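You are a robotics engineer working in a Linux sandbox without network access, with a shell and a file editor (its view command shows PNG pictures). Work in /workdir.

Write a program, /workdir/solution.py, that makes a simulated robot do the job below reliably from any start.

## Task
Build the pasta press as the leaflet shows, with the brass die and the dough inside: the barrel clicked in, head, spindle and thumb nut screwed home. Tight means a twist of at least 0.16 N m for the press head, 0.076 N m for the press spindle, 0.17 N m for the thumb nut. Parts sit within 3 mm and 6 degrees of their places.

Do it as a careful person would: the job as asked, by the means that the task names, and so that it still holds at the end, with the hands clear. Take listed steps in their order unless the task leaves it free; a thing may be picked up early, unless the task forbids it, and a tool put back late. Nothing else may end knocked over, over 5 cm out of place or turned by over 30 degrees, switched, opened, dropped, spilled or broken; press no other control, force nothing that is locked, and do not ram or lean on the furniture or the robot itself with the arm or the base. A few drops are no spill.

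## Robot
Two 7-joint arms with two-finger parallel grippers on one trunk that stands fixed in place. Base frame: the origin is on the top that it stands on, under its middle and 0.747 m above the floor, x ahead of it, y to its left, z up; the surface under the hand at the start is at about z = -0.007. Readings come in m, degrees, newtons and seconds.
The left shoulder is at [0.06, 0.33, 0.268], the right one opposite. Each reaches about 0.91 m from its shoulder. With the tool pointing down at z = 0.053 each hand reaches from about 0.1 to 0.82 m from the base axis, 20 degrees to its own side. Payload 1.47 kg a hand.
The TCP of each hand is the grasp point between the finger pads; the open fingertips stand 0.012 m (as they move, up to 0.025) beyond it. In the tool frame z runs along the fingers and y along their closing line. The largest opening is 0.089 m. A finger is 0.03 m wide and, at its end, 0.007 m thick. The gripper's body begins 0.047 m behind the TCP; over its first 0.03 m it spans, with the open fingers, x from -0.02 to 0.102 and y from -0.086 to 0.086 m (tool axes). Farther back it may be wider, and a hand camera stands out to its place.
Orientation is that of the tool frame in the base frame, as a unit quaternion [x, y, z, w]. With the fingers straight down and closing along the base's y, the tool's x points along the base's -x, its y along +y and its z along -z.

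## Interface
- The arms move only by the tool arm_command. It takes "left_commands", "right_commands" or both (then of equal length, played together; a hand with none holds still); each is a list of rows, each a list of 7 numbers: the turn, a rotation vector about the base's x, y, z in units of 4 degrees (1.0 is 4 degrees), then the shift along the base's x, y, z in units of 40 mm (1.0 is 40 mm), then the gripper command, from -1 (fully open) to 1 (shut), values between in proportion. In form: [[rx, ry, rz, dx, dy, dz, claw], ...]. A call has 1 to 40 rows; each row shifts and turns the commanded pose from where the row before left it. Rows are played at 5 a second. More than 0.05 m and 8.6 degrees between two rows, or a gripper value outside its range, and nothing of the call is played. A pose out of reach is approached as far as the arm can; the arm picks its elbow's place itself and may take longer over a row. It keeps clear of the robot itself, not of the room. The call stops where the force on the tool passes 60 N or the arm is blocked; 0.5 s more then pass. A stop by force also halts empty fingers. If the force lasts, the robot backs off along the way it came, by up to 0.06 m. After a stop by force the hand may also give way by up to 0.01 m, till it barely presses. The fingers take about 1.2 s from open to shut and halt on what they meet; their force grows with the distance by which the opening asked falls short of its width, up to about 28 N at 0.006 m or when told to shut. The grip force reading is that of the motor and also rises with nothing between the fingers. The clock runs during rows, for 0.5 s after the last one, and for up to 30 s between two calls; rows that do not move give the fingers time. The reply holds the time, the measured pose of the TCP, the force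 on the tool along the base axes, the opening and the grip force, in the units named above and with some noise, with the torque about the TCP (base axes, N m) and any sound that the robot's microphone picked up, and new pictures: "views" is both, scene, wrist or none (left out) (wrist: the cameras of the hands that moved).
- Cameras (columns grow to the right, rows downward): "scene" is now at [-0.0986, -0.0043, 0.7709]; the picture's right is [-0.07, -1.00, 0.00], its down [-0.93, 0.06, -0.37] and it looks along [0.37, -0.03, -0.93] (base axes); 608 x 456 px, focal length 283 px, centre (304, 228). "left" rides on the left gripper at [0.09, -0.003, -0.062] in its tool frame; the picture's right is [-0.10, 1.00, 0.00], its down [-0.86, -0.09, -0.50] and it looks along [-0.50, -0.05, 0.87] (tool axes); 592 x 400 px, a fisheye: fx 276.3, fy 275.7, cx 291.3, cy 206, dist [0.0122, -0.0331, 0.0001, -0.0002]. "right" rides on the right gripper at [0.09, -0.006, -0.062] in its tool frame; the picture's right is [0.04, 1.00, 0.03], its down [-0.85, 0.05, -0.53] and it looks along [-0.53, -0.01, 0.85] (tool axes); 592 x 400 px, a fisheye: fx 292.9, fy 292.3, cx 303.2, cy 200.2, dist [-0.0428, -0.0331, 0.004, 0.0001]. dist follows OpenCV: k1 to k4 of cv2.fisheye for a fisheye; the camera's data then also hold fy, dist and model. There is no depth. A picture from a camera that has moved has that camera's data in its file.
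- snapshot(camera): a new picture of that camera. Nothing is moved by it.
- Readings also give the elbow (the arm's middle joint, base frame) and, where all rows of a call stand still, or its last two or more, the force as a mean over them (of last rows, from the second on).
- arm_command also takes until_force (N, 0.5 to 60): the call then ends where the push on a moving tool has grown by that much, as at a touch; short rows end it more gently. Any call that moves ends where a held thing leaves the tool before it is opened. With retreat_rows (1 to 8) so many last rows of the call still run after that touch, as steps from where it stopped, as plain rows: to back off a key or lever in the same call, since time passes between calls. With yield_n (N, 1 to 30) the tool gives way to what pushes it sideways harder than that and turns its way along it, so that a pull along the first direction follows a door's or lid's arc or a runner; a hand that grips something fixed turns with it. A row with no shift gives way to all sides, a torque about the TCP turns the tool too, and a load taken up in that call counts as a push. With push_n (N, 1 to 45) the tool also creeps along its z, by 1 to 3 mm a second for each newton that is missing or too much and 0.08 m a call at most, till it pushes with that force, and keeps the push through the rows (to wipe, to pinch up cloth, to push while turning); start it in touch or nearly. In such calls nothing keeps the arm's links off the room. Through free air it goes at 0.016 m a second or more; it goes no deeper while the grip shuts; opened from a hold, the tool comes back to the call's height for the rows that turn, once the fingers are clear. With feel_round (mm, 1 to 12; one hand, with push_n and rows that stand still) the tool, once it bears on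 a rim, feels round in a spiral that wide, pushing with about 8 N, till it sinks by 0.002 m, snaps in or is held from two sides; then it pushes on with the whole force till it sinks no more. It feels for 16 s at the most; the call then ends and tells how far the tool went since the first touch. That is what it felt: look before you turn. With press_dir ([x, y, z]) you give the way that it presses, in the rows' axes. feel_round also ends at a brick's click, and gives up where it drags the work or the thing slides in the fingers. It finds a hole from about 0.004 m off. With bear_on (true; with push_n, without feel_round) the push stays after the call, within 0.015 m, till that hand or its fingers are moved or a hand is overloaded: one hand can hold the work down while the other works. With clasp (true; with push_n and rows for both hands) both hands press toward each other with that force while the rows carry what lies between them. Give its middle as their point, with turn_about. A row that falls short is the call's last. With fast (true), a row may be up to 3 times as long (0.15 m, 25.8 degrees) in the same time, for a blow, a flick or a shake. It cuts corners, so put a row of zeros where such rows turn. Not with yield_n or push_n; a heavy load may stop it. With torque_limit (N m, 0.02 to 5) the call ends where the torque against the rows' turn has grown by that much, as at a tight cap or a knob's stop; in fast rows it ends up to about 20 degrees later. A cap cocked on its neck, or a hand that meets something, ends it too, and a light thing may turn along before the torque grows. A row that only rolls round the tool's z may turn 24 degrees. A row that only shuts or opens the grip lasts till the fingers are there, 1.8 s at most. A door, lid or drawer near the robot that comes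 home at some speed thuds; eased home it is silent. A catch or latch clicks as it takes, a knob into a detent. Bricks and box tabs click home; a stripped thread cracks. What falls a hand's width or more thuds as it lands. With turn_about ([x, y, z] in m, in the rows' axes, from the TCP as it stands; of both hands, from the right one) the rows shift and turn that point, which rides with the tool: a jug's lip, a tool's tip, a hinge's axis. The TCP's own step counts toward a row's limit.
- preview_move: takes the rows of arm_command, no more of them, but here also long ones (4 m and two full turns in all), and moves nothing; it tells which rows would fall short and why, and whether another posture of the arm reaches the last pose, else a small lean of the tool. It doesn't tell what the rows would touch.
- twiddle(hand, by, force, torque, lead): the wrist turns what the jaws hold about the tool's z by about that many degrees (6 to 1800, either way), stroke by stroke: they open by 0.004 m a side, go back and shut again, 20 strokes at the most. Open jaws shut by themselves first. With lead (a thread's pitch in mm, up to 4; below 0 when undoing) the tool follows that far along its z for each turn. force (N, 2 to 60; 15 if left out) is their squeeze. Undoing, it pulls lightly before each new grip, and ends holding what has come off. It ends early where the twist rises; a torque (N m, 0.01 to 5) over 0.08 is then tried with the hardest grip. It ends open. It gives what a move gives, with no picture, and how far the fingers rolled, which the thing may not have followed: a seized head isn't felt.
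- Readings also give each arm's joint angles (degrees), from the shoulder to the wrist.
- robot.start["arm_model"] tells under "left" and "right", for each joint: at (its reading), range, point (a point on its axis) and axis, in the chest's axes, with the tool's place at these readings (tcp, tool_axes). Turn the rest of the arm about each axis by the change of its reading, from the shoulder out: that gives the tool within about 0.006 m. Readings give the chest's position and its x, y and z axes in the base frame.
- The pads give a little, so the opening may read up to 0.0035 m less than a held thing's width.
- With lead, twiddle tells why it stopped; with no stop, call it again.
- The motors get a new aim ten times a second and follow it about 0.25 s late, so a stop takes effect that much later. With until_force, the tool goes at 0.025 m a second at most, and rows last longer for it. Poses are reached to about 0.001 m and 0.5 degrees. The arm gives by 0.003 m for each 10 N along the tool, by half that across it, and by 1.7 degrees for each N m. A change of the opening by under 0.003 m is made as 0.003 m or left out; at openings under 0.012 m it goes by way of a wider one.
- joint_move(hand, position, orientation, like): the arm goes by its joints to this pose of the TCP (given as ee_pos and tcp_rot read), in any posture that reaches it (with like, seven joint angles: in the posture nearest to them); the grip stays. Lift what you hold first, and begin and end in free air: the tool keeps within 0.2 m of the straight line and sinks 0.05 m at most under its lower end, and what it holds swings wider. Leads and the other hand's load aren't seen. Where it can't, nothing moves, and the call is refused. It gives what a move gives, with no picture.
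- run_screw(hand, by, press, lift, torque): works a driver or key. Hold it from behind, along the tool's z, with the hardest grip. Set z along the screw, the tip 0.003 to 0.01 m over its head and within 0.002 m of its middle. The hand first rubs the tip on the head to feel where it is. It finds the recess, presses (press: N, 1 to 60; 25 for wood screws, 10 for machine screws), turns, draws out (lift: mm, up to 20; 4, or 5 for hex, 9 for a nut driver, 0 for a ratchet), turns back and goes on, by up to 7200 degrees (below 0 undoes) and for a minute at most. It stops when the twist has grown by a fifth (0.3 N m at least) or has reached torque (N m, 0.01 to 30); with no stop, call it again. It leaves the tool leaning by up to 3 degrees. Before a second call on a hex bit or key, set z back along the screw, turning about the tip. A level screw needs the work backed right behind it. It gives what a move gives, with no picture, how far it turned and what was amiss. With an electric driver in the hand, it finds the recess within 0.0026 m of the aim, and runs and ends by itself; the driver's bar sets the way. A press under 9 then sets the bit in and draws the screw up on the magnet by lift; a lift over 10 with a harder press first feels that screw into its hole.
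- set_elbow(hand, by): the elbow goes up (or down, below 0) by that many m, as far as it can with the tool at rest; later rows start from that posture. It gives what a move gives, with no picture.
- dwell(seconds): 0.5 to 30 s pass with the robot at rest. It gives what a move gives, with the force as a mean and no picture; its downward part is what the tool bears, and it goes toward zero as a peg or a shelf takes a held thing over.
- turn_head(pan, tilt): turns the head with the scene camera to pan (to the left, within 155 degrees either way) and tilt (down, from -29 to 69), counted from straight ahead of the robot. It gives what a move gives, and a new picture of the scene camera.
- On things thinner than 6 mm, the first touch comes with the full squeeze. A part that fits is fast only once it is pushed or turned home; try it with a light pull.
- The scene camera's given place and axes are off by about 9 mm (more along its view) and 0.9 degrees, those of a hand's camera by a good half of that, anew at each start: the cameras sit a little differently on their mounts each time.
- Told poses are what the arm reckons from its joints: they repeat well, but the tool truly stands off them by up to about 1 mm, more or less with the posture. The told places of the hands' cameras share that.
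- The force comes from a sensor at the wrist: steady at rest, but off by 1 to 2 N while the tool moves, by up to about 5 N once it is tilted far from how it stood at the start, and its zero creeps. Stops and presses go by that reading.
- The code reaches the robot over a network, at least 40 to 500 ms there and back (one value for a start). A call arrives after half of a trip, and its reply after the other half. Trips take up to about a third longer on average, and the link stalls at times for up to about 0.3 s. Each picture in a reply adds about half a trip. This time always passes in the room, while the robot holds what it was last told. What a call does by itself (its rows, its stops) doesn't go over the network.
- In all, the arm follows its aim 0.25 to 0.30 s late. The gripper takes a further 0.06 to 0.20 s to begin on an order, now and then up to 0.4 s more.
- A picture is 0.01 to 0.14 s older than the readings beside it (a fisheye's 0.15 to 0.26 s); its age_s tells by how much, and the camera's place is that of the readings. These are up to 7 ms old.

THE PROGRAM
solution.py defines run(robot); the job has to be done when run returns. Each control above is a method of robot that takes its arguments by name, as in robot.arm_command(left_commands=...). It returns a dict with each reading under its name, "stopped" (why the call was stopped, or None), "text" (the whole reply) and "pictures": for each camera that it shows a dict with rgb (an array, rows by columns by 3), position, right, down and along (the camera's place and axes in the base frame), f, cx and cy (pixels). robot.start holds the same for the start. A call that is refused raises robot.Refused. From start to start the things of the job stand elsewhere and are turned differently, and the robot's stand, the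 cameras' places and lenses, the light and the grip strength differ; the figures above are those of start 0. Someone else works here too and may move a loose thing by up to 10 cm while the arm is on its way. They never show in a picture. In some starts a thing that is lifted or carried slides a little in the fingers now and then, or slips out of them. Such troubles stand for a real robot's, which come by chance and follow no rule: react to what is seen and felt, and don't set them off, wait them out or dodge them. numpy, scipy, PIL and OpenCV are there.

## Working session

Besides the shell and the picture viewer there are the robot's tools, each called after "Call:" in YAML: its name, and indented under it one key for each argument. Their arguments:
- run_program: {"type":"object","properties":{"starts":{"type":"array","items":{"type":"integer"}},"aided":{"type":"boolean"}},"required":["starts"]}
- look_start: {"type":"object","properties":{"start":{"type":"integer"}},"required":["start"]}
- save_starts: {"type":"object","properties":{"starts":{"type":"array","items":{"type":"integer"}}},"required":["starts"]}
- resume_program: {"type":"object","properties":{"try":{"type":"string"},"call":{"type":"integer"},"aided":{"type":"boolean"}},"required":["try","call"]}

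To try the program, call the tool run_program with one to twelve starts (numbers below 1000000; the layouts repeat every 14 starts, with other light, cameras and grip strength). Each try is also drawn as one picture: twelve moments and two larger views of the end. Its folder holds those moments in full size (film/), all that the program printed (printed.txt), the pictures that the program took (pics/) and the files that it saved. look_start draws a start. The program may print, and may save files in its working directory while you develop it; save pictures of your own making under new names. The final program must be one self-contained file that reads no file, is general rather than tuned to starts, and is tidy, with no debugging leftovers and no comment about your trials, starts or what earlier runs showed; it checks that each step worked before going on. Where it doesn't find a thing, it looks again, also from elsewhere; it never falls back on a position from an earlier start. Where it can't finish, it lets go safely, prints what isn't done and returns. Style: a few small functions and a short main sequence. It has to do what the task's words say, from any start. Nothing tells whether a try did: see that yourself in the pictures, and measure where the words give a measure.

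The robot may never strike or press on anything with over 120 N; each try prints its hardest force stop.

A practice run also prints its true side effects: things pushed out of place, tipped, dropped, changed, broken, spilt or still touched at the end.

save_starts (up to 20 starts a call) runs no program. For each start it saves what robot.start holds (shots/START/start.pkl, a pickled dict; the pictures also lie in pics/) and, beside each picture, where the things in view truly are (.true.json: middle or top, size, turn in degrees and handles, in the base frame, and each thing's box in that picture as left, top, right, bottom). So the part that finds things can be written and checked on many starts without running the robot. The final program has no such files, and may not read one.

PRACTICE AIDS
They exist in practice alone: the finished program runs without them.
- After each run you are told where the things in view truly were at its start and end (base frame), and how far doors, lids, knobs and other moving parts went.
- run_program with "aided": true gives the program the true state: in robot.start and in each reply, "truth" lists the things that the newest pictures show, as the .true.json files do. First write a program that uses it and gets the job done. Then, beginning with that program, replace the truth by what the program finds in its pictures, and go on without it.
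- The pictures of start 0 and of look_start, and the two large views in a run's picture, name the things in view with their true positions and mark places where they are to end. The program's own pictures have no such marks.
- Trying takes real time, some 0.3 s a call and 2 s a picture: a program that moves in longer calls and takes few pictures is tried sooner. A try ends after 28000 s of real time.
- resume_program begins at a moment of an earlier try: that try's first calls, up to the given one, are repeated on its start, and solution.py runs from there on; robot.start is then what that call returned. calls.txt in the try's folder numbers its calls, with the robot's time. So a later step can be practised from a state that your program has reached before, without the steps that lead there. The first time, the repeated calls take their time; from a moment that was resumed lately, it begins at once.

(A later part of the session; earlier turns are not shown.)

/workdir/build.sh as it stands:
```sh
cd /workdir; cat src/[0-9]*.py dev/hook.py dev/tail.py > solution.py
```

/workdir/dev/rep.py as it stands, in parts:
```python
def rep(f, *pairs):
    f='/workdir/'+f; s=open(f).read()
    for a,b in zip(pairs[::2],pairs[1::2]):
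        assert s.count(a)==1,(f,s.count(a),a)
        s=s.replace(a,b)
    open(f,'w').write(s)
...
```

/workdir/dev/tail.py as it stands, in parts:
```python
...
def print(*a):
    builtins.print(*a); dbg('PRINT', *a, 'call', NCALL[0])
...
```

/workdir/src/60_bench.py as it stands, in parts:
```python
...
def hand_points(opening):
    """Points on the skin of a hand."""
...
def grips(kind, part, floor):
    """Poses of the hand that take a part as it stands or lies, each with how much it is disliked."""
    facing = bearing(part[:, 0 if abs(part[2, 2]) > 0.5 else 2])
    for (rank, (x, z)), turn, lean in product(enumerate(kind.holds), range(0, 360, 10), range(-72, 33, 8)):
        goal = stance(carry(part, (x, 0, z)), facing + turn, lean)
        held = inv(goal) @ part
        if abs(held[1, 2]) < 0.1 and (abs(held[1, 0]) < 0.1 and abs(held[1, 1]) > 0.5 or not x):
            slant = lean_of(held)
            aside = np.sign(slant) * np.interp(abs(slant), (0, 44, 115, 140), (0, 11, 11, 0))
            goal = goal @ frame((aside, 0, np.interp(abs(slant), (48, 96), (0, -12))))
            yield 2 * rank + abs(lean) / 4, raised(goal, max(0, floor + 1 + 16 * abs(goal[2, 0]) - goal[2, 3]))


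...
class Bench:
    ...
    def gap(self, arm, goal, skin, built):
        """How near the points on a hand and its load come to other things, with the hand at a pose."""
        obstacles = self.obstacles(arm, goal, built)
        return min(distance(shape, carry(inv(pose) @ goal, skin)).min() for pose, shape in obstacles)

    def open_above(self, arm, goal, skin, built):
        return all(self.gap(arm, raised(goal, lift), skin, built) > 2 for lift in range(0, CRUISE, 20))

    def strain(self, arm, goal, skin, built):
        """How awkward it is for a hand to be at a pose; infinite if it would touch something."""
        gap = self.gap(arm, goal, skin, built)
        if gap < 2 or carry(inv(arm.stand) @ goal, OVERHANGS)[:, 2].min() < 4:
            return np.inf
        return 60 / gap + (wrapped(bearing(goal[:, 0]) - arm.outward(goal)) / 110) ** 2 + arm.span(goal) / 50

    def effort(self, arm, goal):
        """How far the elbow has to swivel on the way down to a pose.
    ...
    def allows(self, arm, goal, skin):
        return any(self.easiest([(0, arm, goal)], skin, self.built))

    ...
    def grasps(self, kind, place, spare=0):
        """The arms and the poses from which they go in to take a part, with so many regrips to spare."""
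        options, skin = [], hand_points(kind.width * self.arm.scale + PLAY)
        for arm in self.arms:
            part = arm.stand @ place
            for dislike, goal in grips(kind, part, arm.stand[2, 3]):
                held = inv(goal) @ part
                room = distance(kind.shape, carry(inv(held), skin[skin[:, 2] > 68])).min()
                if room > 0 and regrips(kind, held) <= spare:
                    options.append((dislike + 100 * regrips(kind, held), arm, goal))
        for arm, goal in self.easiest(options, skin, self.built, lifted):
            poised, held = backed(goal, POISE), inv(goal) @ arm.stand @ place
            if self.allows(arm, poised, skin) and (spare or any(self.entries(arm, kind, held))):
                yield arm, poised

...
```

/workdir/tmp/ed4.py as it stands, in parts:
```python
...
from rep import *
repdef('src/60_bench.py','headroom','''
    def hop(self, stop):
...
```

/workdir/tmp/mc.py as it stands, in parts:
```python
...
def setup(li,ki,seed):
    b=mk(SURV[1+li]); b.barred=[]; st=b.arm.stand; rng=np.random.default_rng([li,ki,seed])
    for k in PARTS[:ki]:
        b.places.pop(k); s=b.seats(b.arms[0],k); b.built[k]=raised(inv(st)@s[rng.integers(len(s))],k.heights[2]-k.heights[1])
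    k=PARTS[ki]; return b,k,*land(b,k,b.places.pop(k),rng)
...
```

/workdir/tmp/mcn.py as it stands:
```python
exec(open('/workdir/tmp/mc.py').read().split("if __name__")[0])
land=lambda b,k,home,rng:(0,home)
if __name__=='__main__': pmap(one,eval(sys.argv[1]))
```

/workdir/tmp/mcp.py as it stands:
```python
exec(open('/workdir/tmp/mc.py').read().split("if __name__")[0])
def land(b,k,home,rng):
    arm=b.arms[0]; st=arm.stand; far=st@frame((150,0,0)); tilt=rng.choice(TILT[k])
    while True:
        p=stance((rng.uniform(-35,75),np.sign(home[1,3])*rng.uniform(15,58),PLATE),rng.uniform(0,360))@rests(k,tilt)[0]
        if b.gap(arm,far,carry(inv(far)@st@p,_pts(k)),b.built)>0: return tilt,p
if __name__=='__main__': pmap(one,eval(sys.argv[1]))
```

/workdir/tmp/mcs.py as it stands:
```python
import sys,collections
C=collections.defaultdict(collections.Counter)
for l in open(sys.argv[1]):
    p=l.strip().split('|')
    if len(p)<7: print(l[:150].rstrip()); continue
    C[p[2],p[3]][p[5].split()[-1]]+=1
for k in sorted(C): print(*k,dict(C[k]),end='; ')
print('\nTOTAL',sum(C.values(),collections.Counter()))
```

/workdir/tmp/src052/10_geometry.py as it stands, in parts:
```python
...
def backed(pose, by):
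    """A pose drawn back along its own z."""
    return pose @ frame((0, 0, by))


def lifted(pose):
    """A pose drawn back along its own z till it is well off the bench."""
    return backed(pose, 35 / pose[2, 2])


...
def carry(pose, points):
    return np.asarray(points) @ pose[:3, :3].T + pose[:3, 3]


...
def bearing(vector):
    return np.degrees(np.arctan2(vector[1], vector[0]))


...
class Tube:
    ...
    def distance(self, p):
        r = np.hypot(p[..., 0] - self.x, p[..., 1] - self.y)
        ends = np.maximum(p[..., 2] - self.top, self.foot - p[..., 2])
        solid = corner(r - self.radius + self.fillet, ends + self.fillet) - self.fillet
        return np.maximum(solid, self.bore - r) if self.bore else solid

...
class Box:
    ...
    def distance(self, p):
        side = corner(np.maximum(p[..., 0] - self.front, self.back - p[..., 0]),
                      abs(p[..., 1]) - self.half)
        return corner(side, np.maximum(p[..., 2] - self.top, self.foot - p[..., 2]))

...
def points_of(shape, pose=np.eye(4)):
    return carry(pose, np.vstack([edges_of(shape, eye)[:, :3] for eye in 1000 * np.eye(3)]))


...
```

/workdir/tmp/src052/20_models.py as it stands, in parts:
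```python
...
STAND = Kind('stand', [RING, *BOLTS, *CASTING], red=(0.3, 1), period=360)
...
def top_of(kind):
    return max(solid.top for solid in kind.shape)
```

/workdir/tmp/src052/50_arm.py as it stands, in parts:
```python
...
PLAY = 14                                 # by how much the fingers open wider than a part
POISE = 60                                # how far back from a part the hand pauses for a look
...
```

```bash
cd /workdir && python - <<'E'
import sys; sys.path.insert(0,'dev')
from rep import *
f='src/60_bench.py'
rep(f,'''grips(kind, part, arm.stand[2, 3]):''','''grips(kind, part, points_of(kind.shape, part)[:, 2].min()):''')
E
(OMP_NUM_THREADS=1 timeout 560 python tmp/mcp.py "[(l,k,0) for l in range(12) for k in (1,2,7)]" > tmp/mcp3.txt 2>&1; python tmp/mcs.py tmp/mcp3.txt; sort tmp/mcp3.txt | cut -c1-150)
```

```text
brass die 0 {'ok': 7, 'NOPERCH': 2}; brass die 90 {'NOPERCH': 3}; dough 0 {'NOPERCH': 1, 'ok': 4}; dough 90 {'NOPERCH': 4, 'ok': 3}; thumb nut 0 {'NOPERCH': 4, 'ok': 4}; thumb nut 180 {'ok': 2}; thumb nut 90 {'NOPERCH': 2}; 
TOTAL Counter({'ok': 20, 'NOPERCH': 16})
(0, 1, 0)|6|brass die|90|[26, 49]|NOPERCH|8
(0, 2, 0)|6|dough|0|[31, 21]|NOPERCH|54
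(0, 7, 0)|6|thumb nut|180|[58, -56]|g-32 [d134 z65 T0] b180 g-48 [d57 z41 T41] b99 g-56 [d229 z296 T42] ok|22
(1, 1, 0)|9|brass die|0|[32, 37]|g24 [d64 z209 T0] ok|3
(1, 2, 0)|9|dough|90|[11, 27]|NOPERCH|12
(1, 7, 0)|9|thumb nut|0|[61, -26]|NOPERCH|79
(10, 1, 0)|8|brass die|0|[48, 53]|g16 [d82 z208 T0] ok|2
(10, 2, 0)|8|dough|0|[71, 34]|g8 [d86 z210 T0] ok|2
(10, 7, 0)|8|thumb nut|90|[-4, -46]|NOPERCH|18
(11, 1, 0)|1|brass die|0|[66, 55]|g0 [d81 z187 T0] ok|5
(11, 2, 0)|1|dough|90|[30, 27]|NOPERCH|12
(11, 7, 0)|1|thumb nut|0|[21, -40]|g24 [d47 z270 T0] ok|4
(2, 1, 0)|2|brass die|90|[-30, 35]|NOPERCH|12
(2, 2, 0)|2|dough|0|[7, 42]|g24 [d60 z212 T0] ok|2
(2, 7, 0)|2|thumb nut|0|[-5, -30]|NOPERCH|156
(3, 1, 0)|3|brass die|0|[10, 30]|g32 [d53 z209 T0] ok|3
(3, 2, 0)|3|dough|90|[-30, 35]|NOPERCH|11
(3, 7, 0)|3|thumb nut|0|[70, -25]|NOPERCH|83
(4, 1, 0)|4|brass die|90|[13, 21]|NOPERCH|12
(4, 2, 0)|4|dough|90|[-18, 45]|s40/24 g-16 [d64 z72 T72] b90 g-48 [d167 z192 T37] ok|11
(4, 7, 0)|4|thumb nut|0|[-34, -42]|g-56 [d112 z245 T0] b0 g0 [d113 z260 T0] ok|18
(5, 1, 0)|7|brass die|0|[17, 45]|g24 [d65 z213 T0] ok|2
(5, 2, 0)|7|dough|90|[30, 45]|NOPERCH|11
(5, 7, 0)|7|thumb nut|90|[-13, -35]|NOPERCH|16
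(6, 1, 0)|11|brass die|0|[34, 28]|NOPERCH|83
(6, 2, 0)|11|dough|90|[-11, 49]|g-48 [d84 z210 T154] ok|3
(6, 7, 0)|11|thumb nut|0|[46, -44]|g16 [d72 z285 T0] ok|3
(7, 1, 0)|12|brass die|0|[-23, 23]|g32 [d47 z206 T0] ok|2
(7, 2, 0)|12|dough|0|[68, 44]|g8 [d83 z205 T0] ok|2
(7, 7, 0)|12|thumb nut|180|[25, -36]|g-56 [d151 z53 T53] b90 g-48 [d144 z319 T319] ok|10
(8, 1, 0)|13|brass die|0|[38, 25]|NOPERCH|56
(8, 2, 0)|13|dough|0|[8, 42]|g32 [d57 z205 T0] ok|3
(8, 7, 0)|13|thumb nut|0|[70, -25]|NOPERCH|57
(9, 1, 0)|0|brass die|0|[6, 55]|g24 [d73 z211 T0] ok|2
(9, 2, 0)|0|dough|90|[62, 46]|s40/0 g0 [d94 z93 T93] b90 g-48 HIGH [d131 z41 T0] ok|10
(9, 7, 0)|0|thumb nut|0|[62, -56]|g24 [d98 z300 T0] ok|4
```

```bash
cd /workdir && cat > tmp/mcpv.py <<'E'
exec(open('/workdir/tmp/mcp.py').read().split("if __name__=='__main__': pmap")[0])
import collections
for a in eval(sys.argv[1]):
    b,k,tilt,p=setup(*a); print(a,k.name,tilt,carry(p,(0,0,top_of(k)/2)).round(),'axis',round(bearing(p[:,2])))
    skin=hand_points(k.width*b.arm.scale+PLAY); C=collections.defaultdict(list)
    for arm in b.arms:
        part=arm.stand@p
        for d,g in grips(k,part,points_of(k.shape,part)[:,2].min()):
            held=inv(g)@part; lean=round(-np.degrees(np.arcsin(g[2,0]))); hd=round(bearing((inv(arm.stand)@g)[:,0]))
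            room=distance(k.shape,carry(inv(held),skin[skin[:,2]>68])).min(); gap=b.gap(arm,g,skin,b.built)
            if room<=0: w='room'
            elif gap<2:
                P=carry(inv(arm.stand)@g,skin); D=[s.distance(P) for s in STAND.shape]; i=np.argmin([x.min() for x in D]); w='gap%d'%i if D[i].min()<2.2 else 'gapother'
            elif b.strain(arm,g,skin,b.built)==np.inf: w='overhang'
            elif not b.open_above(arm,lifted(g),skin,b.built): w='lifted'
            elif b.effort(arm,g)==np.inf: w='effort'
            elif not b.open_above(arm,backed(g,POISE),skin,b.built): w='poised above'
            elif not b.allows(arm,backed(g,POISE),skin): w='poised eff'
            else: w='ok'
            C[w].append(lean)
    for w in C: print('   ',w,dict(collections.Counter(C[w])) if not w.startswith('gap') else len(C[w]))
E
OMP_NUM_THREADS=1 python tmp/mcpv.py "[(0,1,0),(0,2,0),(1,2,0),(1,7,0),(10,7,0),(2,1,0),(2,7,0),(3,2,0),(5,7,0),(6,1,0)]"
```

```text
(0, 1, 0) brass die 90 [26. 49. 30.] axis -16
    gapother 3
    gap0 9
    gap7 3
    gap6 13
(0, 2, 0) dough 0 [31. 21. 29.] axis 0
    gap6 389
    gap0 85
    gap7 16
    lifted {-72: 2}
    effort {-64: 1}
    gapother 11
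(1, 2, 0) dough 90 [11. 27. 29.] axis -64
    gapother 8
    lifted {-64: 2}
    gap0 18
    gap7 3
    gap6 25
(1, 7, 0) thumb nut 0 [ 61. -26.  20.] axis 0
    gap6 974
    gap7 4
    gap0 30
(10, 7, 0) thumb nut 90 [ -4. -46.  25.] axis 144
    gapother 6
    gap6 18
    gap7 10
    gap0 22
(2, 1, 0) brass die 90 [-30.  35.  30.] axis 18
    gapother 2
    gap2 8
    gap0 24
    gap7 6
    gap6 16
(2, 7, 0) thumb nut 0 [ -5. -30.  20.] axis 0
    gapother 142
    gap0 316
    gap7 55
    gap6 457
    lifted {-64: 12, -72: 6, 32: 9, -56: 2}
    effort {-72: 4, -64: 2, -56: 2, 32: 1}
(3, 2, 0) dough 90 [-30.  35.  29.] axis 115
    gap6 12
    gap0 20
    gapother 7
    gap2 14
    lifted {-56: 1}
    gap7 2
(5, 7, 0) thumb nut 90 [-13. -35.  25.] axis 25
    lifted {-72: 1, -64: 1, 32: 2}
    gapother 7
    gap0 12
    gap6 28
    gap7 2
    effort {-72: 1, -64: 1, -56: 1}
(6, 1, 0) brass die 0 [34. 28. 20.] axis 0
    gap6 771
    gap0 168
    gapother 28
    lifted {-72: 3, -64: 7, -56: 2, 32: 2}
    effort {-56: 1, -64: 1}
    gap7 25
```

```bash
cd /workdir && sed -i 's/range(-72, 33, 8)/range(-56, 33, 8)/' src/60_bench.py && python - <<'E'
import sys; sys.path.insert(0,'dev')
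from rep import *
f='src/60_bench.py'
rep(f,'''            for dislike, goal in grips(kind, part, points_of(kind.shape, part)[:, 2].min()):''',
'''            for dislike, goal in grips(kind, part, max(arm.stand[2, 3], points_of(kind.shape, part)[:, 2].min())):''')
E
awk 'length>118{print FILENAME": "FNR}' src/*.py
(OMP_NUM_THREADS=1 timeout 570 python tmp/mcn.py "[(l,k,0) for l in range(14) for k in range(8)]" > tmp/mcn2.txt 2>&1; python tmp/mcs.py tmp/mcn2.txt; grep -v "^[^|]*|[^|]*|[^|]*|[^|]*|[^|]*|g-\?[0-9]* \[[^]]*\] ok" tmp/mcn2.txt)
```

```text
barrel 0 {'ok': 14}; brass die 0 {'ok': 14}; crank 0 {'ok': 14}; dough 0 {'ok': 14}; head 0 {'ok': 14}; piston 0 {'ok': 14}; spindle 0 {'ok': 14}; thumb nut 0 {'ok': 14}; 
TOTAL Counter({'ok': 112})
(0, 1, 0)|6|brass die|0|[-127, 239]|g8 HIGH [d282 z37 T0] ok|6
(2, 6, 0)|2|crank|0|[-128, -157]|g16 [d96 z50 T0] b0 g8 [d112 z289 T0] ok|21
(5, 6, 0)|7|crank|0|[-177, -122]|g16 [d32 z86 T0] b0 g-24 [d161 z326 T0] ok|21
(6, 1, 0)|11|brass die|0|[-174, 222]|g24 HIGH [d273 z70 T0] ok|11
(6, 6, 0)|11|crank|0|[-143, -161]|g16 [d64 z53 T0] b0 g0 [d117 z279 T0] ok|15
```

```bash
cd /workdir && grep -v "^[^|]*|[^|]*|[^|]*|[^|]*|[^|]*|g-\?[0-9]* \[[^]]*\] ok" tmp/mcn1.txt; diff <(sort tmp/mcn1.txt | cut -d'|' -f1,3,6 | sed 's/\[[^]]*\]//g') <(sort tmp/mcn2.txt| cut -d'|' -f1,3,6| sed 's/\[[^]]*\]//g') | head -20; sh build.sh; rm -rf tmp/src053; cp -r src tmp/src053; cut -d'|' -f1 tmp/mc52.txt | sort | uniq | head -3; python tmp/mcs.py tmp/mc52.txt | tail -1; awk -F'|' '{s+=$7}END{print s}' tmp/mc52.txt
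```

```text
(0, 1, 0)|6|brass die|0|[-127, 239]|g8 HIGH ok|3
(0, 0, 0)|6|barrel|0|[-11, 126]|g16 ok|4
(0, 2, 0)|6|dough|0|[53, 200]|g0 ok|1
(0, 3, 0)|6|piston|0|[-42, 247]|g0 ok|2
(0, 5, 0)|6|spindle|0|[50, -105]|g0 ok|2
(0, 6, 0)|6|crank|0|[-96, -230]|g8 ok|2
(0, 4, 0)|6|head|0|[-40, -92]|g24 ok|4
(0, 7, 0)|6|thumb nut|0|[63, -203]|g0 ok|2
(1, 0, 0)|9|barrel|0|[-102, 37]|g0 ok|2
(1, 2, 0)|9|dough|0|[20, 115]|g0 ok|2
(1, 3, 0)|9|piston|0|[-38, 136]|g0 ok|2
(1, 1, 0)|9|brass die|0|[-142, 197]|g24 ok|7
(1, 4, 0)|9|head|0|[-111, -59]|g0 ok|4
(1, 5, 0)|9|spindle|0|[48, -146]|g0 ok|3
(1, 6, 0)|9|crank|0|[-88, -207]|g8 ok|2
(2, 0, 0)|2|barrel|0|[32, 96]|g0 ok|2
(1, 7, 0)|9|thumb nut|0|[-34, -255]|g24 ok|4
(2, 2, 0)|2|dough|0|[57, 170]|g0 ok|2
(2, 1, 0)|2|brass die|0|[-123, 207]|g24 ok|6
(2, 3, 0)|2|piston|0|[-14, 214]|g8 ok|3
(2, 5, 0)|2|spindle|0|[77, -138]|g0 ok|2
(2, 4, 0)|2|head|0|[-47, -134]|g16 ok|9
(2, 7, 0)|2|thumb nut|0|[-50, -231]|g32 ok|3
(3, 0, 0)|3|barrel|0|[19, 109]|g0 ok|2
(2, 6, 0)|2|crank|0|[-128, -157]|g16 b0 g0 ok|13
(3, 2, 0)|3|dough|0|[148, 205]|g0 ok|2
(3, 1, 0)|3|brass die|0|[-89, 234]|g24 ok|4
(3, 3, 0)|3|piston|0|[-13, 234]|g16 ok|5
(3, 5, 0)|3|spindle|0|[72, -117]|g0 ok|2
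(3, 6, 0)|3|crank|0|[-113, -224]|g16 HIGH ok|2
(3, 4, 0)|3|head|0|[-34, -152]|g16 ok|12
(4, 0, 0)|4|barrel|0|[-94, 41]|g0 ok|2
(3, 7, 0)|3|thumb nut|0|[52, -247]|g16 ok|7
(4, 1, 0)|4|brass die|0|[23, 106]|g0 ok|2
(4, 2, 0)|4|dough|0|[107, 145]|g0 ok|2
(4, 3, 0)|4|piston|0|[-36, 278]|g16 ok|5
(4, 5, 0)|4|spindle|0|[77, -183]|g0 ok|2
(4, 4, 0)|4|head|0|[-24, -158]|g8 ok|6
(4, 6, 0)|4|crank|0|[-103, -240]|g24 HIGH ok|2
(5, 0, 0)|7|barrel|0|[18, 87]|g0 ok|2
(4, 7, 0)|4|thumb nut|0|[-126, -122]|g8 ok|4
(5, 2, 0)|7|dough|0|[95, 196]|g0 ok|2
(5, 1, 0)|7|brass die|0|[-133, 206]|g24 ok|7
(5, 3, 0)|7|piston|0|[-21, 216]|g16 ok|5
(5, 5, 0)|7|spindle|0|[79, -165]|g0 ok|2
(5, 4, 0)|7|head|0|[-53, -137]|g8 ok|7
(5, 7, 0)|7|thumb nut|0|[3, -200]|g16 ok|5
(6, 0, 0)|11|barrel|0|[116, 32]|g0 ok|2
(5, 6, 0)|7|crank|0|[-177, -122]|g16 b0 g0 ok|13
(6, 1, 0)|11|brass die|0|[-174, 222]|g24 HIGH ok|4
(6, 2, 0)|11|dough|0|[3, 104]|g0 ok|2
(6, 4, 0)|11|head|0|[-73, 0]|g16 ok|4
(6, 3, 0)|11|piston|0|[60, 239]|g8 ok|5
(6, 5, 0)|11|spindle|0|[-30, -141]|g0 ok|3
(6, 7, 0)|11|thumb nut|0|[109, -181]|g0 ok|2
(7, 0, 0)|12|barrel|0|[-115, 35]|g0 ok|1
(7, 1, 0)|12|brass die|0|[-141, 221]|g0 ok|2
(7, 2, 0)|12|dough|0|[85, 96]|g0 ok|3
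(6, 6, 0)|11|crank|0|[-143, -161]|g16 b0 g0 ok|13
(7, 4, 0)|12|head|0|[-7, -141]|g0 ok|3
(7, 3, 0)|12|piston|0|[19, 121]|g0 ok|6
(7, 6, 0)|12|crank|0|[-112, -196]|g0 ok|1
(7, 5, 0)|12|spindle|0|[70, -168]|g0 ok|2
(7, 7, 0)|12|thumb nut|0|[76, -106]|g0 ok|2
(8, 0, 0)|13|barrel|0|[34, 108]|g8 ok|2
(8, 1, 0)|13|brass die|0|[3, 280]|g0 ok|2
(8, 2, 0)|13|dough|0|[74, 194]|g0 ok|1
(8, 3, 0)|13|piston|0|[-90, 204]|g16 ok|4
(8, 4, 0)|13|head|0|[-32, -146]|g8 ok|5
(8, 5, 0)|13|spindle|0|[69, -106]|g0 ok|2
(8, 6, 0)|13|crank|0|[-163, -147]|g24 ok|2
(8, 7, 0)|13|thumb nut|0|[-73, -241]|g0 ok|2
(9, 0, 0)|0|barrel|0|[109, 39]|g0 ok|2
(9, 2, 0)|0|dough|0|[110, 223]|g0 ok|2
(9, 1, 0)|0|brass die|0|[-96, 208]|g16 ok|4
(9, 3, 0)|0|piston|0|[57, 138]|g0 ok|2
(9, 5, 0)|0|spindle|0|[78, -134]|g0 ok|2
(9, 6, 0)|0|crank|0|[-138, -199]|g16 HIGH ok|2
(9, 4, 0)|0|head|0|[-41, -113]|g-8 ok|5
(10, 0, 0)|8|barrel|0|[0, 121]|g0 ok|2
(9, 7, 0)|0|thumb nut|0|[-10, -252]|g24 ok|6
(10, 1, 0)|8|brass die|0|[-176, 198]|g16 HIGH ok|5
(10, 2, 0)|8|dough|0|[161, 154]|g0 ok|2
(10, 3, 0)|8|piston|0|[-114, 227]|g24 ok|4
(10, 5, 0)|8|spindle|0|[134, -103]|g0 ok|2
(10, 6, 0)|8|crank|0|[-99, -119]|g0 ok|2
(10, 4, 0)|8|head|0|[-32, -135]|g16 ok|10
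(11, 0, 0)|1|barrel|0|[51, 91]|g0 ok|4
(10, 7, 0)|8|thumb nut|0|[62, -213]|g-16 ok|7
(11, 1, 0)|1|brass die|0|[-119, 217]|g0 ok|3
(11, 2, 0)|1|dough|0|[140, 163]|g0 ok|6
(11, 3, 0)|1|piston|0|[-30, 127]|g0 ok|7
(11, 4, 0)|1|head|0|[-165, -43]|g0 ok|5
(11, 6, 0)|1|crank|0|[-122, -232]|g0 ok|1
(11, 5, 0)|1|spindle|0|[13, -154]|g0 ok|5
(11, 7, 0)|1|thumb nut|0|[106, -112]|g0 ok|4
(12, 0, 0)|5|barrel|0|[110, 54]|g0 ok|4
(12, 1, 0)|5|brass die|0|[-152, 207]|g0 ok|2
(12, 2, 0)|5|dough|0|[157, 201]|g16 ok|10
(12, 3, 0)|5|piston|0|[29, 193]|g0 ok|11
(12, 4, 0)|5|head|0|[-19, -121]|g0 ok|3
(12, 6, 0)|5|crank|0|[-123, -58]|g0 ok|2
(12, 5, 0)|5|spindle|0|[64, -161]|g0 ok|4
(12, 7, 0)|5|thumb nut|0|[22, -233]|g0 ok|3
(13, 1, 0)|10|brass die|0|[-157, 194]|g0 ok|3
(13, 0, 0)|10|barrel|0|[34, 99]|g0 ok|7
(13, 3, 0)|10|piston|0|[-70, 197]|g8 ok|6
(13, 2, 0)|10|dough|0|[55, 177]|g0 ok|10
(13, 4, 0)|10|head|0|[-107, -23]|g0 ok|7
(13, 5, 0)|10|spindle|0|[-11, -120]|g0 ok|5
(13, 6, 0)|10|crank|0|[-137, -201]|g-8 ok|3
(13, 7, 0)|10|thumb nut|0|[18, -196]|g0 ok|4
1,112c1,112
< (0, 0, 0)|barrel|g16 ok
< (0, 1, 0)|brass die|g8 HIGH ok
< (0, 2, 0)|dough|g0 ok
< (0, 3, 0)|piston|g0 ok
< (0, 4, 0)|head|g24 ok
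< (0, 5, 0)|spindle|g0 ok
< (0, 6, 0)|crank|g8 ok
< (0, 7, 0)|thumb nut|g0 ok
< (1, 0, 0)|barrel|g0 ok
< (1, 1, 0)|brass die|g24 ok
< (1, 2, 0)|dough|g0 ok
< (1, 3, 0)|piston|g0 ok
< (1, 4, 0)|head|g0 ok
< (1, 5, 0)|spindle|g0 ok
< (1, 6, 0)|crank|g8 ok
< (1, 7, 0)|thumb nut|g24 ok
< (10, 0, 0)|barrel|g0 ok
< (10, 1, 0)|brass die|g16 HIGH ok
< (10, 2, 0)|dough|g0 ok
(0, 0, 0)
(0, 0, 1)
(0, 1, 0)
TOTAL Counter({'ok': 215, 'NOPERCH': 4, 'NOWAY': 4, 'NOBERTH': 1})
6644
```

Call:
run_program:
  starts: [4007,5001,5013,5026,5028,5030,5032,5034,5037,5039]
  aided: true

```text
start 4007: the program ran to its end; ended at 1837 s after 741 calls; force stops 0; side effects: none; picture: runs/053_start4007/film.png
truly, at the start (base frame, m): brass die middle [0.112, 0.221, 0.008], turned -66.0 degrees; pasta dough middle [0.348, 0.178, 0.017], turned -124.0 degrees; press piston middle [0.188, 0.217, 0.01], turned -115.0 degrees; press crank middle [0.049, -0.202, 0.022], turned -73.0 degrees; press barrel middle [0.213, 0.089, 0.042], turned -38.0 degrees; press head middle [0.144, -0.17, 0.014], turned -82.0 degrees; press spindle middle [0.253, -0.141, 0.055], turned -105.0 degrees; thumb nut middle [0.225, -0.271, 0.007], turned -66.0 degrees; pasta press leaflet middle [0.431, -0.152, 0.125], turned -88.0 degrees; dowel middle [0.29, 0.421, 0.023], turned 177.0 degrees; dowel middle [0.242, 0.424, 0.023], turned 177.0 degrees; dowel middle [0.193, 0.426, 0.023], turned 177.0 degrees; dowel rest middle [0.216, 0.425, 0.011], turned -93.0 degrees; drying rack leaflet middle [0.515, 0.704, 0.125], turned -93.0 degrees; mill paddle middle [0.233, -0.457, 0.045], turned -63.0 degrees; dowel middle [0.141, 0.429, 0.023], turned -3.0 degrees
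truly, at the end (base frame, m): press piston middle [0.187, -0.019, 0.147], turned -143.0 degrees; press crank middle [0.188, -0.057, 0.254], turned -88.0 degrees; press barrel middle [0.187, -0.019, 0.124], turned -93.0 degrees; press head middle [0.187, -0.019, 0.167], turned -27.0 degrees; press spindle middle [0.187, -0.019, 0.206], turned -176.0 degrees; thumb nut middle [0.187, -0.019, 0.251], turned 93.0 degrees; dowel middle [0.29, 0.421, 0.023], turned 177.0 degrees; dowel middle [0.242, 0.424, 0.023], turned 177.0 degrees; dowel middle [0.193, 0.426, 0.023], turned 177.0 degrees; dowel rest middle [0.216, 0.425, 0.011], turned -93.0 degrees; dowel middle [0.141, 0.429, 0.023], turned -3.0 degrees; spindle block middle [0.253, -0.141, 0.016], turned -105.0 degrees; pasta press leaflet middle [0.431, -0.152, 0.125], turned -88.0 degrees; steel die middle [0.084, 0.117, 0.008], turned -73.0 degrees; rack knob middle [0.159, 0.583, 0.019], turned -93.0 degrees
barrel: it is not where it was
The pasta press is built.

start 5001: the program ran to its end; ended at 1839 s after 742 calls; force stops 0; side effects: none; picture: runs/053_start5001/film.png
truly, at the start (base frame, m): brass die middle [0.112, 0.221, 0.008], turned -66.0 degrees; pasta dough middle [0.348, 0.178, 0.017], turned -124.0 degrees; press piston middle [0.188, 0.217, 0.01], turned -115.0 degrees; press crank middle [0.049, -0.202, 0.022], turned -73.0 degrees; press barrel middle [0.213, 0.089, 0.042], turned -38.0 degrees; press head middle [0.144, -0.17, 0.014], turned -82.0 degrees; press spindle middle [0.253, -0.141, 0.055], turned -105.0 degrees; thumb nut middle [0.225, -0.271, 0.007], turned -66.0 degrees; pasta press leaflet middle [0.431, -0.152, 0.125], turned -88.0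 degrees; dowel middle [0.29, 0.421, 0.023], turned 177.0 degrees; dowel middle [0.242, 0.424, 0.023], turned 177.0 degrees; dowel middle [0.193, 0.426, 0.023], turned 177.0 degrees; dowel rest middle [0.216, 0.425, 0.011], turned -93.0 degrees; mill paddle middle [0.233, -0.457, 0.045], turned -63.0 degrees; dowel middle [0.141, 0.429, 0.023], turned -3.0 degrees; spindle block middle [0.253, -0.141, 0.016], turned -105.0 degrees
truly, at the end (base frame, m): press crank middle [0.189, -0.057, 0.254], turned -87.0 degrees; press barrel middle [0.187, -0.019, 0.124], turned -93.0 degrees; press head middle [0.187, -0.019, 0.167], turned -27.0 degrees; press spindle middle [0.187, -0.019, 0.206], turned -175.0 degrees; thumb nut middle [0.187, -0.019, 0.251], turned 107.0 degrees; dowel middle [0.29, 0.421, 0.023], turned 177.0 degrees; dowel middle [0.242, 0.424, 0.023], turned 177.0 degrees; dowel middle [0.193, 0.426, 0.023], turned 177.0 degrees; dowel rest middle [0.216, 0.425, 0.011], turned -93.0 degrees; dowel middle [0.141, 0.429, 0.023], turned -3.0 degrees; spindle block middle [0.253, -0.141, 0.016], turned -105.0 degrees; pasta press leaflet middle [0.431, -0.152, 0.125], turned -88.0 degrees; steel die middle [0.084, 0.117, 0.008], turned -73.0 degrees
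crank: it slipped out of the fingers
The pasta press is built.

start 5013: the program ran to its end; ended at 1485 s after 599 calls; force stops 0; side effects: none; picture: runs/053_start5013/film.png
truly, at the start (base frame, m): brass die middle [0.426, 0.126, -0.001], turned 68.0 degrees; pasta dough middle [0.296, 0.342, 0.008], turned 45.0 degrees; press piston middle [0.431, 0.247, 0.001], turned 20.0 degrees; press crank middle [0.71, 0.399, 0.013], turned 25.0 degrees; press barrel middle [0.404, 0.327, 0.032], turned 70.0 degrees; press head middle [0.638, 0.262, 0.005], turned 68.0 degrees; press spindle middle [0.6, 0.458, 0.044], turned 17.0 degrees; thumb nut middle [0.511, 0.496, -0.001], turned 38.0 degrees; pasta press leaflet middle [0.379, 0.604, 0.121], turned 42.0 degrees; spindle block middle [0.6, 0.458, 0.007], turned 17.0 degrees; steel die middle [0.48, 0.18, -0.001], turned 63.0 degrees
truly, at the end (base frame, m): press crank middle [0.534, 0.336, 0.233], turned -24.0 degrees; press barrel middle [0.501, 0.35, 0.11], turned 42.0 degrees; press head middle [0.501, 0.35, 0.15], turned -99.0 degrees; press spindle middle [0.501, 0.35, 0.188], turned 67.0 degrees; thumb nut middle [0.501, 0.35, 0.23], turned 64.0 degrees; rack head middle [0.226, -0.149, 0.003], turned 133.0 degrees; spindle block middle [0.6, 0.458, 0.007], turned 17.0 degrees; pasta press leaflet middle [0.379, 0.604, 0.121], turned 42.0 degrees; steel die middle [0.48, 0.18, -0.001], turned 63.0 degrees
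The pasta press is built.

start 5026: the program ran to its end; ended at 1860 s after 722 calls; force stops 0; side effects: none; picture: runs/053_start5026/film.png
truly, at the start (base frame, m): brass die middle [0.109, 0.191, 0.002], turned -119.0 degrees; pasta dough middle [0.329, 0.203, 0.011], turned -66.0 degrees; press piston middle [0.27, 0.114, 0.004], turned -62.0 degrees; press crank middle [0.053, -0.2, 0.017], turned -90.0 degrees; press barrel middle [0.322, 0.007, 0.039], turned -89.0 degrees; press head middle [0.159, -0.15, 0.008], turned -77.0 degrees; press spindle middle [0.285, -0.176, 0.052], turned -122.0 degrees; thumb nut middle [0.187, -0.299, 0.001], turned -53.0 degrees; pasta press leaflet middle [0.5, -0.026, 0.125], turned -97.0 degrees; dowel middle [0.295, 0.411, 0.016], turned 178.0 degrees; spindle block middle [0.285, -0.176, 0.01], turned -122.0 degrees; dowel middle [0.248, 0.413, 0.016], turned 178.0 degrees; dowel middle [0.199, 0.414, 0.016], turned -2.0 degrees; dowel rest middle [0.224, 0.413, 0.004], turned -92.0 degrees; dowel middle [0.154, 0.415, 0.016], turned 178.0 degrees; steel die middle [0.1, 0.102, 0.002], turned -72.0 degrees
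truly, at the end (base frame, m): press piston middle [0.205, -0.031, 0.149], turned -92.0 degrees; press crank middle [0.2, 0.008, 0.263], turned 97.0 degrees; press barrel middle [0.205, -0.031, 0.126], turned -92.0 degrees; press head middle [0.205, -0.031, 0.171], turned -127.0 degrees; press spindle middle [0.205, -0.031, 0.212], turned 9.0 degrees; thumb nut middle [0.205, -0.031, 0.26], turned -75.0 degrees; dowel middle [0.295, 0.411, 0.016], turned 178.0 degrees; dowel middle [0.248, 0.413, 0.016], turned 178.0 degrees; dowel middle [0.199, 0.414, 0.016], turned -2.0 degrees; dowel rest middle [0.224, 0.413, 0.004], turned -92.0 degrees; dowel middle [0.154, 0.415, 0.016], turned 178.0 degrees; spindle block middle [0.285, -0.176, 0.01], turned -122.0 degrees; pasta press leaflet middle [0.5, -0.026, 0.125], turned -97.0 degrees; steel die middle [0.1, 0.102, 0.002], turned -72.0 degrees
crank: it has to be set down and taken anew
The pasta press is built.

start 5028: the program ran to its end; ended at 1708 s after 668 calls; force stops 0; side effects: none; picture: runs/053_start5028/film.png
truly, at the start (base frame, m): brass die middle [0.084, 0.201, 0.0], turned -66.0 degrees; pasta dough middle [0.272, 0.149, 0.01], turned -81.0 degrees; press piston middle [0.2, 0.201, 0.002], turned -96.0 degrees; press crank middle [0.057, -0.145, 0.016], turned -97.0 degrees; press barrel middle [0.24, 0.072, 0.037], turned -75.0 degrees; press head middle [0.14, -0.166, 0.007], turned -97.0 degrees; press spindle middle [0.271, -0.179, 0.05], turned -83.0 degrees; thumb nut middle [0.13, -0.268, 0.0], turned -107.0 degrees; pasta press leaflet middle [0.486, -0.022, 0.12], turned -101.0 degrees; dowel middle [0.299, 0.414, 0.013], turned -4.0 degrees; dowel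 middle [0.255, 0.417, 0.013], turned -4.0 degrees; dowel middle [0.21, 0.42, 0.013], turned -4.0 degrees; dowel rest middle [0.233, 0.418, 0.002], turned -94.0 degrees; dowel middle [0.165, 0.422, 0.013], turned -4.0 degrees
truly, at the end (base frame, m): press piston middle [0.198, -0.026, 0.147], turned -127.0 degrees; press crank middle [0.191, 0.014, 0.26], turned 100.0 degrees; press barrel middle [0.198, -0.026, 0.124], turned 87.0 degrees; press head middle [0.198, -0.026, 0.169], turned 117.0 degrees; press spindle middle [0.198, -0.026, 0.21], turned 12.0 degrees; thumb nut middle [0.198, -0.026, 0.257], turned -148.0 degrees; dowel middle [0.299, 0.414, 0.013], turned -4.0 degrees; dowel middle [0.255, 0.417, 0.013], turned -4.0 degrees; dowel middle [0.21, 0.42, 0.013], turned -4.0 degrees; dowel rest middle [0.233, 0.418, 0.002], turned -94.0 degrees; dowel middle [0.165, 0.422, 0.013], turned -4.0 degrees; spindle block middle [0.271, -0.179, 0.009], turned -83.0 degrees; pasta press leaflet middle [0.486, -0.022, 0.12], turned -101.0 degrees; rack knob middle [0.179, 0.577, 0.01], turned -94.0 degrees; steel die middle [0.098, 0.111, 0.0], turned -74.0 degrees
The pasta press is built.

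start 5030: the program ran to its end; ended at 1625 s after 757 calls; force stops 0; side effects: none; picture: runs/053_start5030/film.png
truly, at the start (base frame, m): brass die middle [0.231, 0.067, -0.002], turned -105.0 degrees; pasta dough middle [0.312, 0.098, 0.006], turned -121.0 degrees; press piston middle [0.187, 0.231, -0.001], turned -68.0 degrees; press crank middle [0.075, -0.216, 0.011], turned -62.0 degrees; press barrel middle [0.118, 0.014, 0.03], turned -71.0 degrees; press head middle [0.17, -0.175, 0.003], turned -120.0 degrees; press spindle middle [0.263, -0.205, 0.041], turned -119.0 degrees; thumb nut middle [0.078, -0.135, -0.003], turned -117.0 degrees; pasta press leaflet middle [0.445, -0.149, 0.126], turned -97.0 degrees; spindle block middle [0.263, -0.205, 0.005], turned -119.0 degrees; dowel middle [0.3, 0.411, 0.011], turned -4.0 degrees; steel die middle [0.1, 0.108, -0.002], turned -74.0 degrees; dowel middle [0.256, 0.414, 0.011], turned -4.0 degrees; dowel middle [0.212, 0.417, 0.011], turned -4.0 degrees
truly, at the end (base frame, m): brass die middle [0.231, 0.067, -0.002], turned -105.0 degrees; pasta dough middle [0.312, 0.098, 0.006], turned -121.0 degrees; press piston middle [0.187, 0.231, -0.001], turned -68.0 degrees; press crank middle [0.075, -0.216, 0.011], turned -62.0 degrees; press barrel middle [0.203, -0.029, 0.106], turned -93.0 degrees; press head middle [0.17, -0.175, 0.003], turned -120.0 degrees; press spindle middle [0.263, -0.205, 0.041], turned -119.0 degrees; thumb nut middle [0.078, -0.135, -0.003], turned -117.0 degrees; pasta press leaflet middle [0.445, -0.149, 0.126], turned -97.0 degrees; spindle block middle [0.263, -0.205, 0.005], turned -119.0 degrees; mill paddle middle [0.243, -0.467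, 0.037], turned -64.0 degrees; sieve disk middle [0.102, -0.473, 0.002], turned -94.0 degrees
brass die: it is not seen in the barrel
brass die: it is not seen in the barrel
brass die: it is not seen in the barrel
Stopped, as the brass die could not be fitted. Not fitted: brass die, dough, piston, head, spindle, crank, thumb nut

start 5032: the program ran to its end; ended at 1712 s after 628 calls; force stops 0; side effects: none; picture: runs/053_start5032/film.png
truly, at the start (base frame, m): brass die middle [0.037, -0.125, -0.001], turned -64.0 degrees; pasta dough middle [0.227, -0.145, 0.008], turned -83.0 degrees; press piston middle [0.124, -0.107, 0.001], turned -115.0 degrees; press crank middle [0.105, -0.57, 0.014], turned -64.0 degrees; press barrel middle [0.169, -0.229, 0.035], turned -57.0 degrees; press head middle [0.164, -0.456, 0.005], turned -107.0 degrees; press spindle middle [0.258, -0.459, 0.048], turned -103.0 degrees; thumb nut middle [0.283, -0.559, -0.002], turned -79.0 degrees; pasta press leaflet middle [0.466, -0.331, 0.12], turned -94.0 degrees; spindle block middle [0.258, -0.459, 0.007], turned -103.0 degrees; dowel middle [0.222, 0.095, 0.013], turned 6.0 degrees; dowel middle [0.174, 0.09, 0.013], turned 6.0 degrees; dowel middle [0.127, 0.085, 0.013], turned 6.0 degrees; dowel rest middle [0.152, 0.087, 0.001], turned -84.0 degrees; dowel middle [0.079, 0.079, 0.013], turned 6.0 degrees
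truly, at the end (base frame, m): brass die middle [0.196, -0.356, 0.088], turned 153.0 degrees; pasta dough middle [0.195, -0.354, 0.114], turned -141.0 degrees; press piston middle [0.196, -0.355, 0.144], turned -175.0 degrees; press crank middle [0.229, -0.334, 0.255], turned 33.0 degrees; press barrel middle [0.196, -0.355, 0.12], turned -83.0 degrees; press head middle [0.196, -0.355, 0.164], turned -104.0 degrees; press spindle middle [0.196, -0.355, 0.205], turned 125.0 degrees; thumb nut middle [0.196, -0.355, 0.251], turned -121.0 degrees; drying rack leaflet middle [0.4, 0.413, 0.12], turned -84.0 degrees; dowel middle [0.222, 0.095, 0.013], turned 6.0 degrees; spindle block middle [0.258, -0.459, 0.007], turned -103.0 degrees; pasta press leaflet middle [0.466, -0.331, 0.12], turned -94.0 degrees; rack knob middle [0.07, 0.234, 0.01], turned -84.0 degrees; dowel middle [0.174, 0.09, 0.013], turned 6.0 degrees; steel die middle [0.073, -0.239, -0.001], turned -64.0 degrees
piston: it is not where it was
The pasta press is built.

start 5034: the program ran to its end; ended at 1803 s after 681 calls; force stops 0; side effects: none; picture: runs/053_start5034/film.png
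truly, at the start (base frame, m): brass die middle [0.032, 0.186, 0.003], turned -112.0 degrees; pasta dough middle [0.378, 0.098, 0.012], turned -89.0 degrees; press piston middle [0.1, 0.208, 0.005], turned -108.0 degrees; press crank middle [0.06, -0.117, 0.018], turned -70.0 degrees; press barrel middle [0.206, 0.084, 0.039], turned -74.0 degrees; press head middle [0.141, -0.179, 0.009], turned -108.0 degrees; press spindle middle [0.318, -0.166, 0.052], turned -109.0 degrees; thumb nut middle [0.229, -0.271, 0.002], turned -110.0 degrees; pasta press leaflet middle [0.513, 0.024, 0.127], turned -97.0 degrees; spindle block middle [0.318, -0.166, 0.011], turned -109.0 degrees; dowel middle [0.316, 0.392, 0.016], turned 173.0 degrees; dowel middle [0.271, 0.397, 0.016], turned 173.0 degrees; dowel middle [0.226, 0.402, 0.016], turned 173.0 degrees; dowel rest middle [0.247, 0.4, 0.005], turned -97.0 degrees; dowel middle [0.181, 0.407, 0.016], turned 173.0 degrees; steel die middle [0.097, 0.1, 0.003], turned -77.0 degrees
truly, at the end (base frame, m): press piston middle [0.191, -0.042, 0.148], turned -112.0 degrees; press crank middle [0.219, -0.013, 0.259], turned 45.0 degrees; press barrel middle [0.191, -0.042, 0.125], turned -96.0 degrees; press head middle [0.191, -0.042, 0.169], turned 102.0 degrees; press spindle middle [0.191, -0.042, 0.21], turned -132.0 degrees; thumb nut middle [0.191, -0.042, 0.256], turned -150.0 degrees; dowel middle [0.316, 0.392, 0.016], turned 173.0 degrees; dowel middle [0.271, 0.397, 0.016], turned 173.0 degrees; dowel middle [0.226, 0.402, 0.016], turned 173.0 degrees; dowel rest middle [0.247, 0.4, 0.005], turned -97.0 degrees; dowel middle [0.181, 0.407, 0.016], turned 173.0 degrees; rack knob middle [0.2, 0.561, 0.014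], turned -97.0 degrees; pasta press leaflet middle [0.513, 0.024, 0.127], turned -97.0 degrees; spindle block middle [0.318, -0.167, 0.011], turned -109.0 degrees; steel die middle [0.097, 0.1, 0.003], turned -77.0 degrees
The pasta press is built.

start 5037: the program ran to its end; ended at 1982 s after 728 calls; force stops 0; side effects: none; picture: runs/053_start5037/film.png
truly, at the start (base frame, m): brass die middle [0.023, 0.209, 0.003], turned -121.0 degrees; pasta dough middle [0.206, 0.1, 0.012], turned -114.0 degrees; press piston middle [0.256, 0.238, 0.005], turned -71.0 degrees; press crank middle [0.071, -0.135, 0.018], turned -88.0 degrees; press barrel middle [0.322, 0.034, 0.038], turned -24.0 degrees; press head middle [0.135, -0.008, 0.009], turned -85.0 degrees; press spindle middle [0.185, -0.147, 0.05], turned -62.0 degrees; thumb nut middle [0.326, -0.18, 0.003], turned -111.0 degrees; pasta press leaflet middle [0.476, 0.08, 0.125], turned -88.0 degrees; dowel middle [0.259, 0.445, 0.017], turned -177.0 degrees; dowel middle [0.213, 0.442, 0.017], turned -177.0 degrees; drying rack leaflet middle [0.457, 0.75, 0.125], turned -87.0 degrees; spindle block middle [0.185, -0.147, 0.011], turned -62.0 degrees; dowel middle [0.165, 0.44, 0.017], turned 3.0 degrees; dowel rest middle [0.189, 0.441, 0.006], turned -87.0 degrees
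truly, at the end (base frame, m): press piston middle [0.207, -0.004, 0.142], turned -71.0 degrees; press crank middle [0.226, 0.029, 0.249], turned 60.0 degrees; press barrel middle [0.207, -0.004, 0.12], turned -86.0 degrees; press head middle [0.207, -0.004, 0.163], turned 44.0 degrees; press spindle middle [0.207, -0.004, 0.202], turned 62.0 degrees; thumb nut middle [0.207, -0.004, 0.246], turned -62.0 degrees; dowel middle [0.259, 0.445, 0.017], turned -177.0 degrees; dowel middle [0.213, 0.442, 0.017], turned -177.0 degrees; dowel middle [0.165, 0.44, 0.017], turned 3.0 degrees; pasta press leaflet middle [0.476, 0.08, 0.125], turned -88.0 degrees; dowel rest middle [0.189, 0.441, 0.006], turned -87.0 degrees; dowel middle [0.121, 0.437, 0.017], turned -177.0 degrees; spindle block middle [0.185, -0.147, 0.011], turned -62.0 degrees; steel die middle [0.091, 0.12, 0.003], turned -67.0 degrees
crank: it has to be set down and taken anew
The pasta press is built.

start 5039: the program ran to its end; ended at 1822 s after 646 calls; force stops 0; side effects: none; picture: runs/053_start5039/film.png
truly, at the start (base frame, m): brass die middle [0.177, -0.073, -0.001], turned -77.0 degrees; pasta dough middle [0.258, -0.152, 0.008], turned -80.0 degrees; press piston middle [0.091, -0.159, 0.001], turned -66.0 degrees; press crank middle [0.054, -0.484, 0.014], turned -89.0 degrees; press barrel middle [0.227, -0.243, 0.034], turned -55.0 degrees; press head middle [0.187, -0.507, 0.005], turned -62.0 degrees; press spindle middle [0.285, -0.456, 0.047], turned -107.0 degrees; thumb nut middle [0.156, -0.607, -0.001], turned -75.0 degrees; sieve disk middle [0.182, -0.81, 0.002], turned -84.0 degrees; dowel middle [0.225, 0.094, 0.012], turned 6.0 degrees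; dowel middle [0.182, 0.09, 0.012], turned 6.0 degrees; pasta press leaflet middle [0.485, -0.391, 0.135], turned -73.0 degrees; mill paddle middle [0.319, -0.781, 0.04], turned -54.0 degrees; cross bar middle [0.084, -0.981, 0.0], turned 6.0 degrees; dowel middle [0.14, 0.085, 0.012], turned 6.0 degrees; dowel rest middle [0.162, 0.088, 0.001], turned -84.0 degrees
truly, at the end (base frame, m): brass die middle [0.203, -0.356, 0.087], turned 173.0 degrees; pasta dough middle [0.204, -0.357, 0.112], turned -139.0 degrees; press piston middle [0.204, -0.355, 0.139], turned -151.0 degrees; press crank middle [0.239, -0.342, 0.249], turned 20.0 degrees; press barrel middle [0.204, -0.355, 0.118], turned -85.0 degrees; press head middle [0.204, -0.355, 0.161], turned 166.0 degrees; press spindle middle [0.204, -0.355, 0.2], turned -68.0 degrees; thumb nut middle [0.204, -0.355, 0.245], turned -52.0 degrees; drying rack leaflet middle [0.413, 0.411, 0.135], turned -84.0 degrees; dowel middle [0.225, 0.094, 0.012], turned 6.0 degrees; spindle block middle [0.285, -0.456, 0.007], turned -107.0 degrees; rack knob middle [0.081, 0.235, 0.008], turned -84.0 degrees; pasta press leaflet middle [0.485, -0.391, 0.135], turned -73.0 degrees; dowel middle [0.182, 0.09, 0.012], turned 6.0 degrees; steel die middle [0.081, -0.238, -0.001], turned -64.0 degrees
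dough: it is not where it was
The pasta press is built.
```

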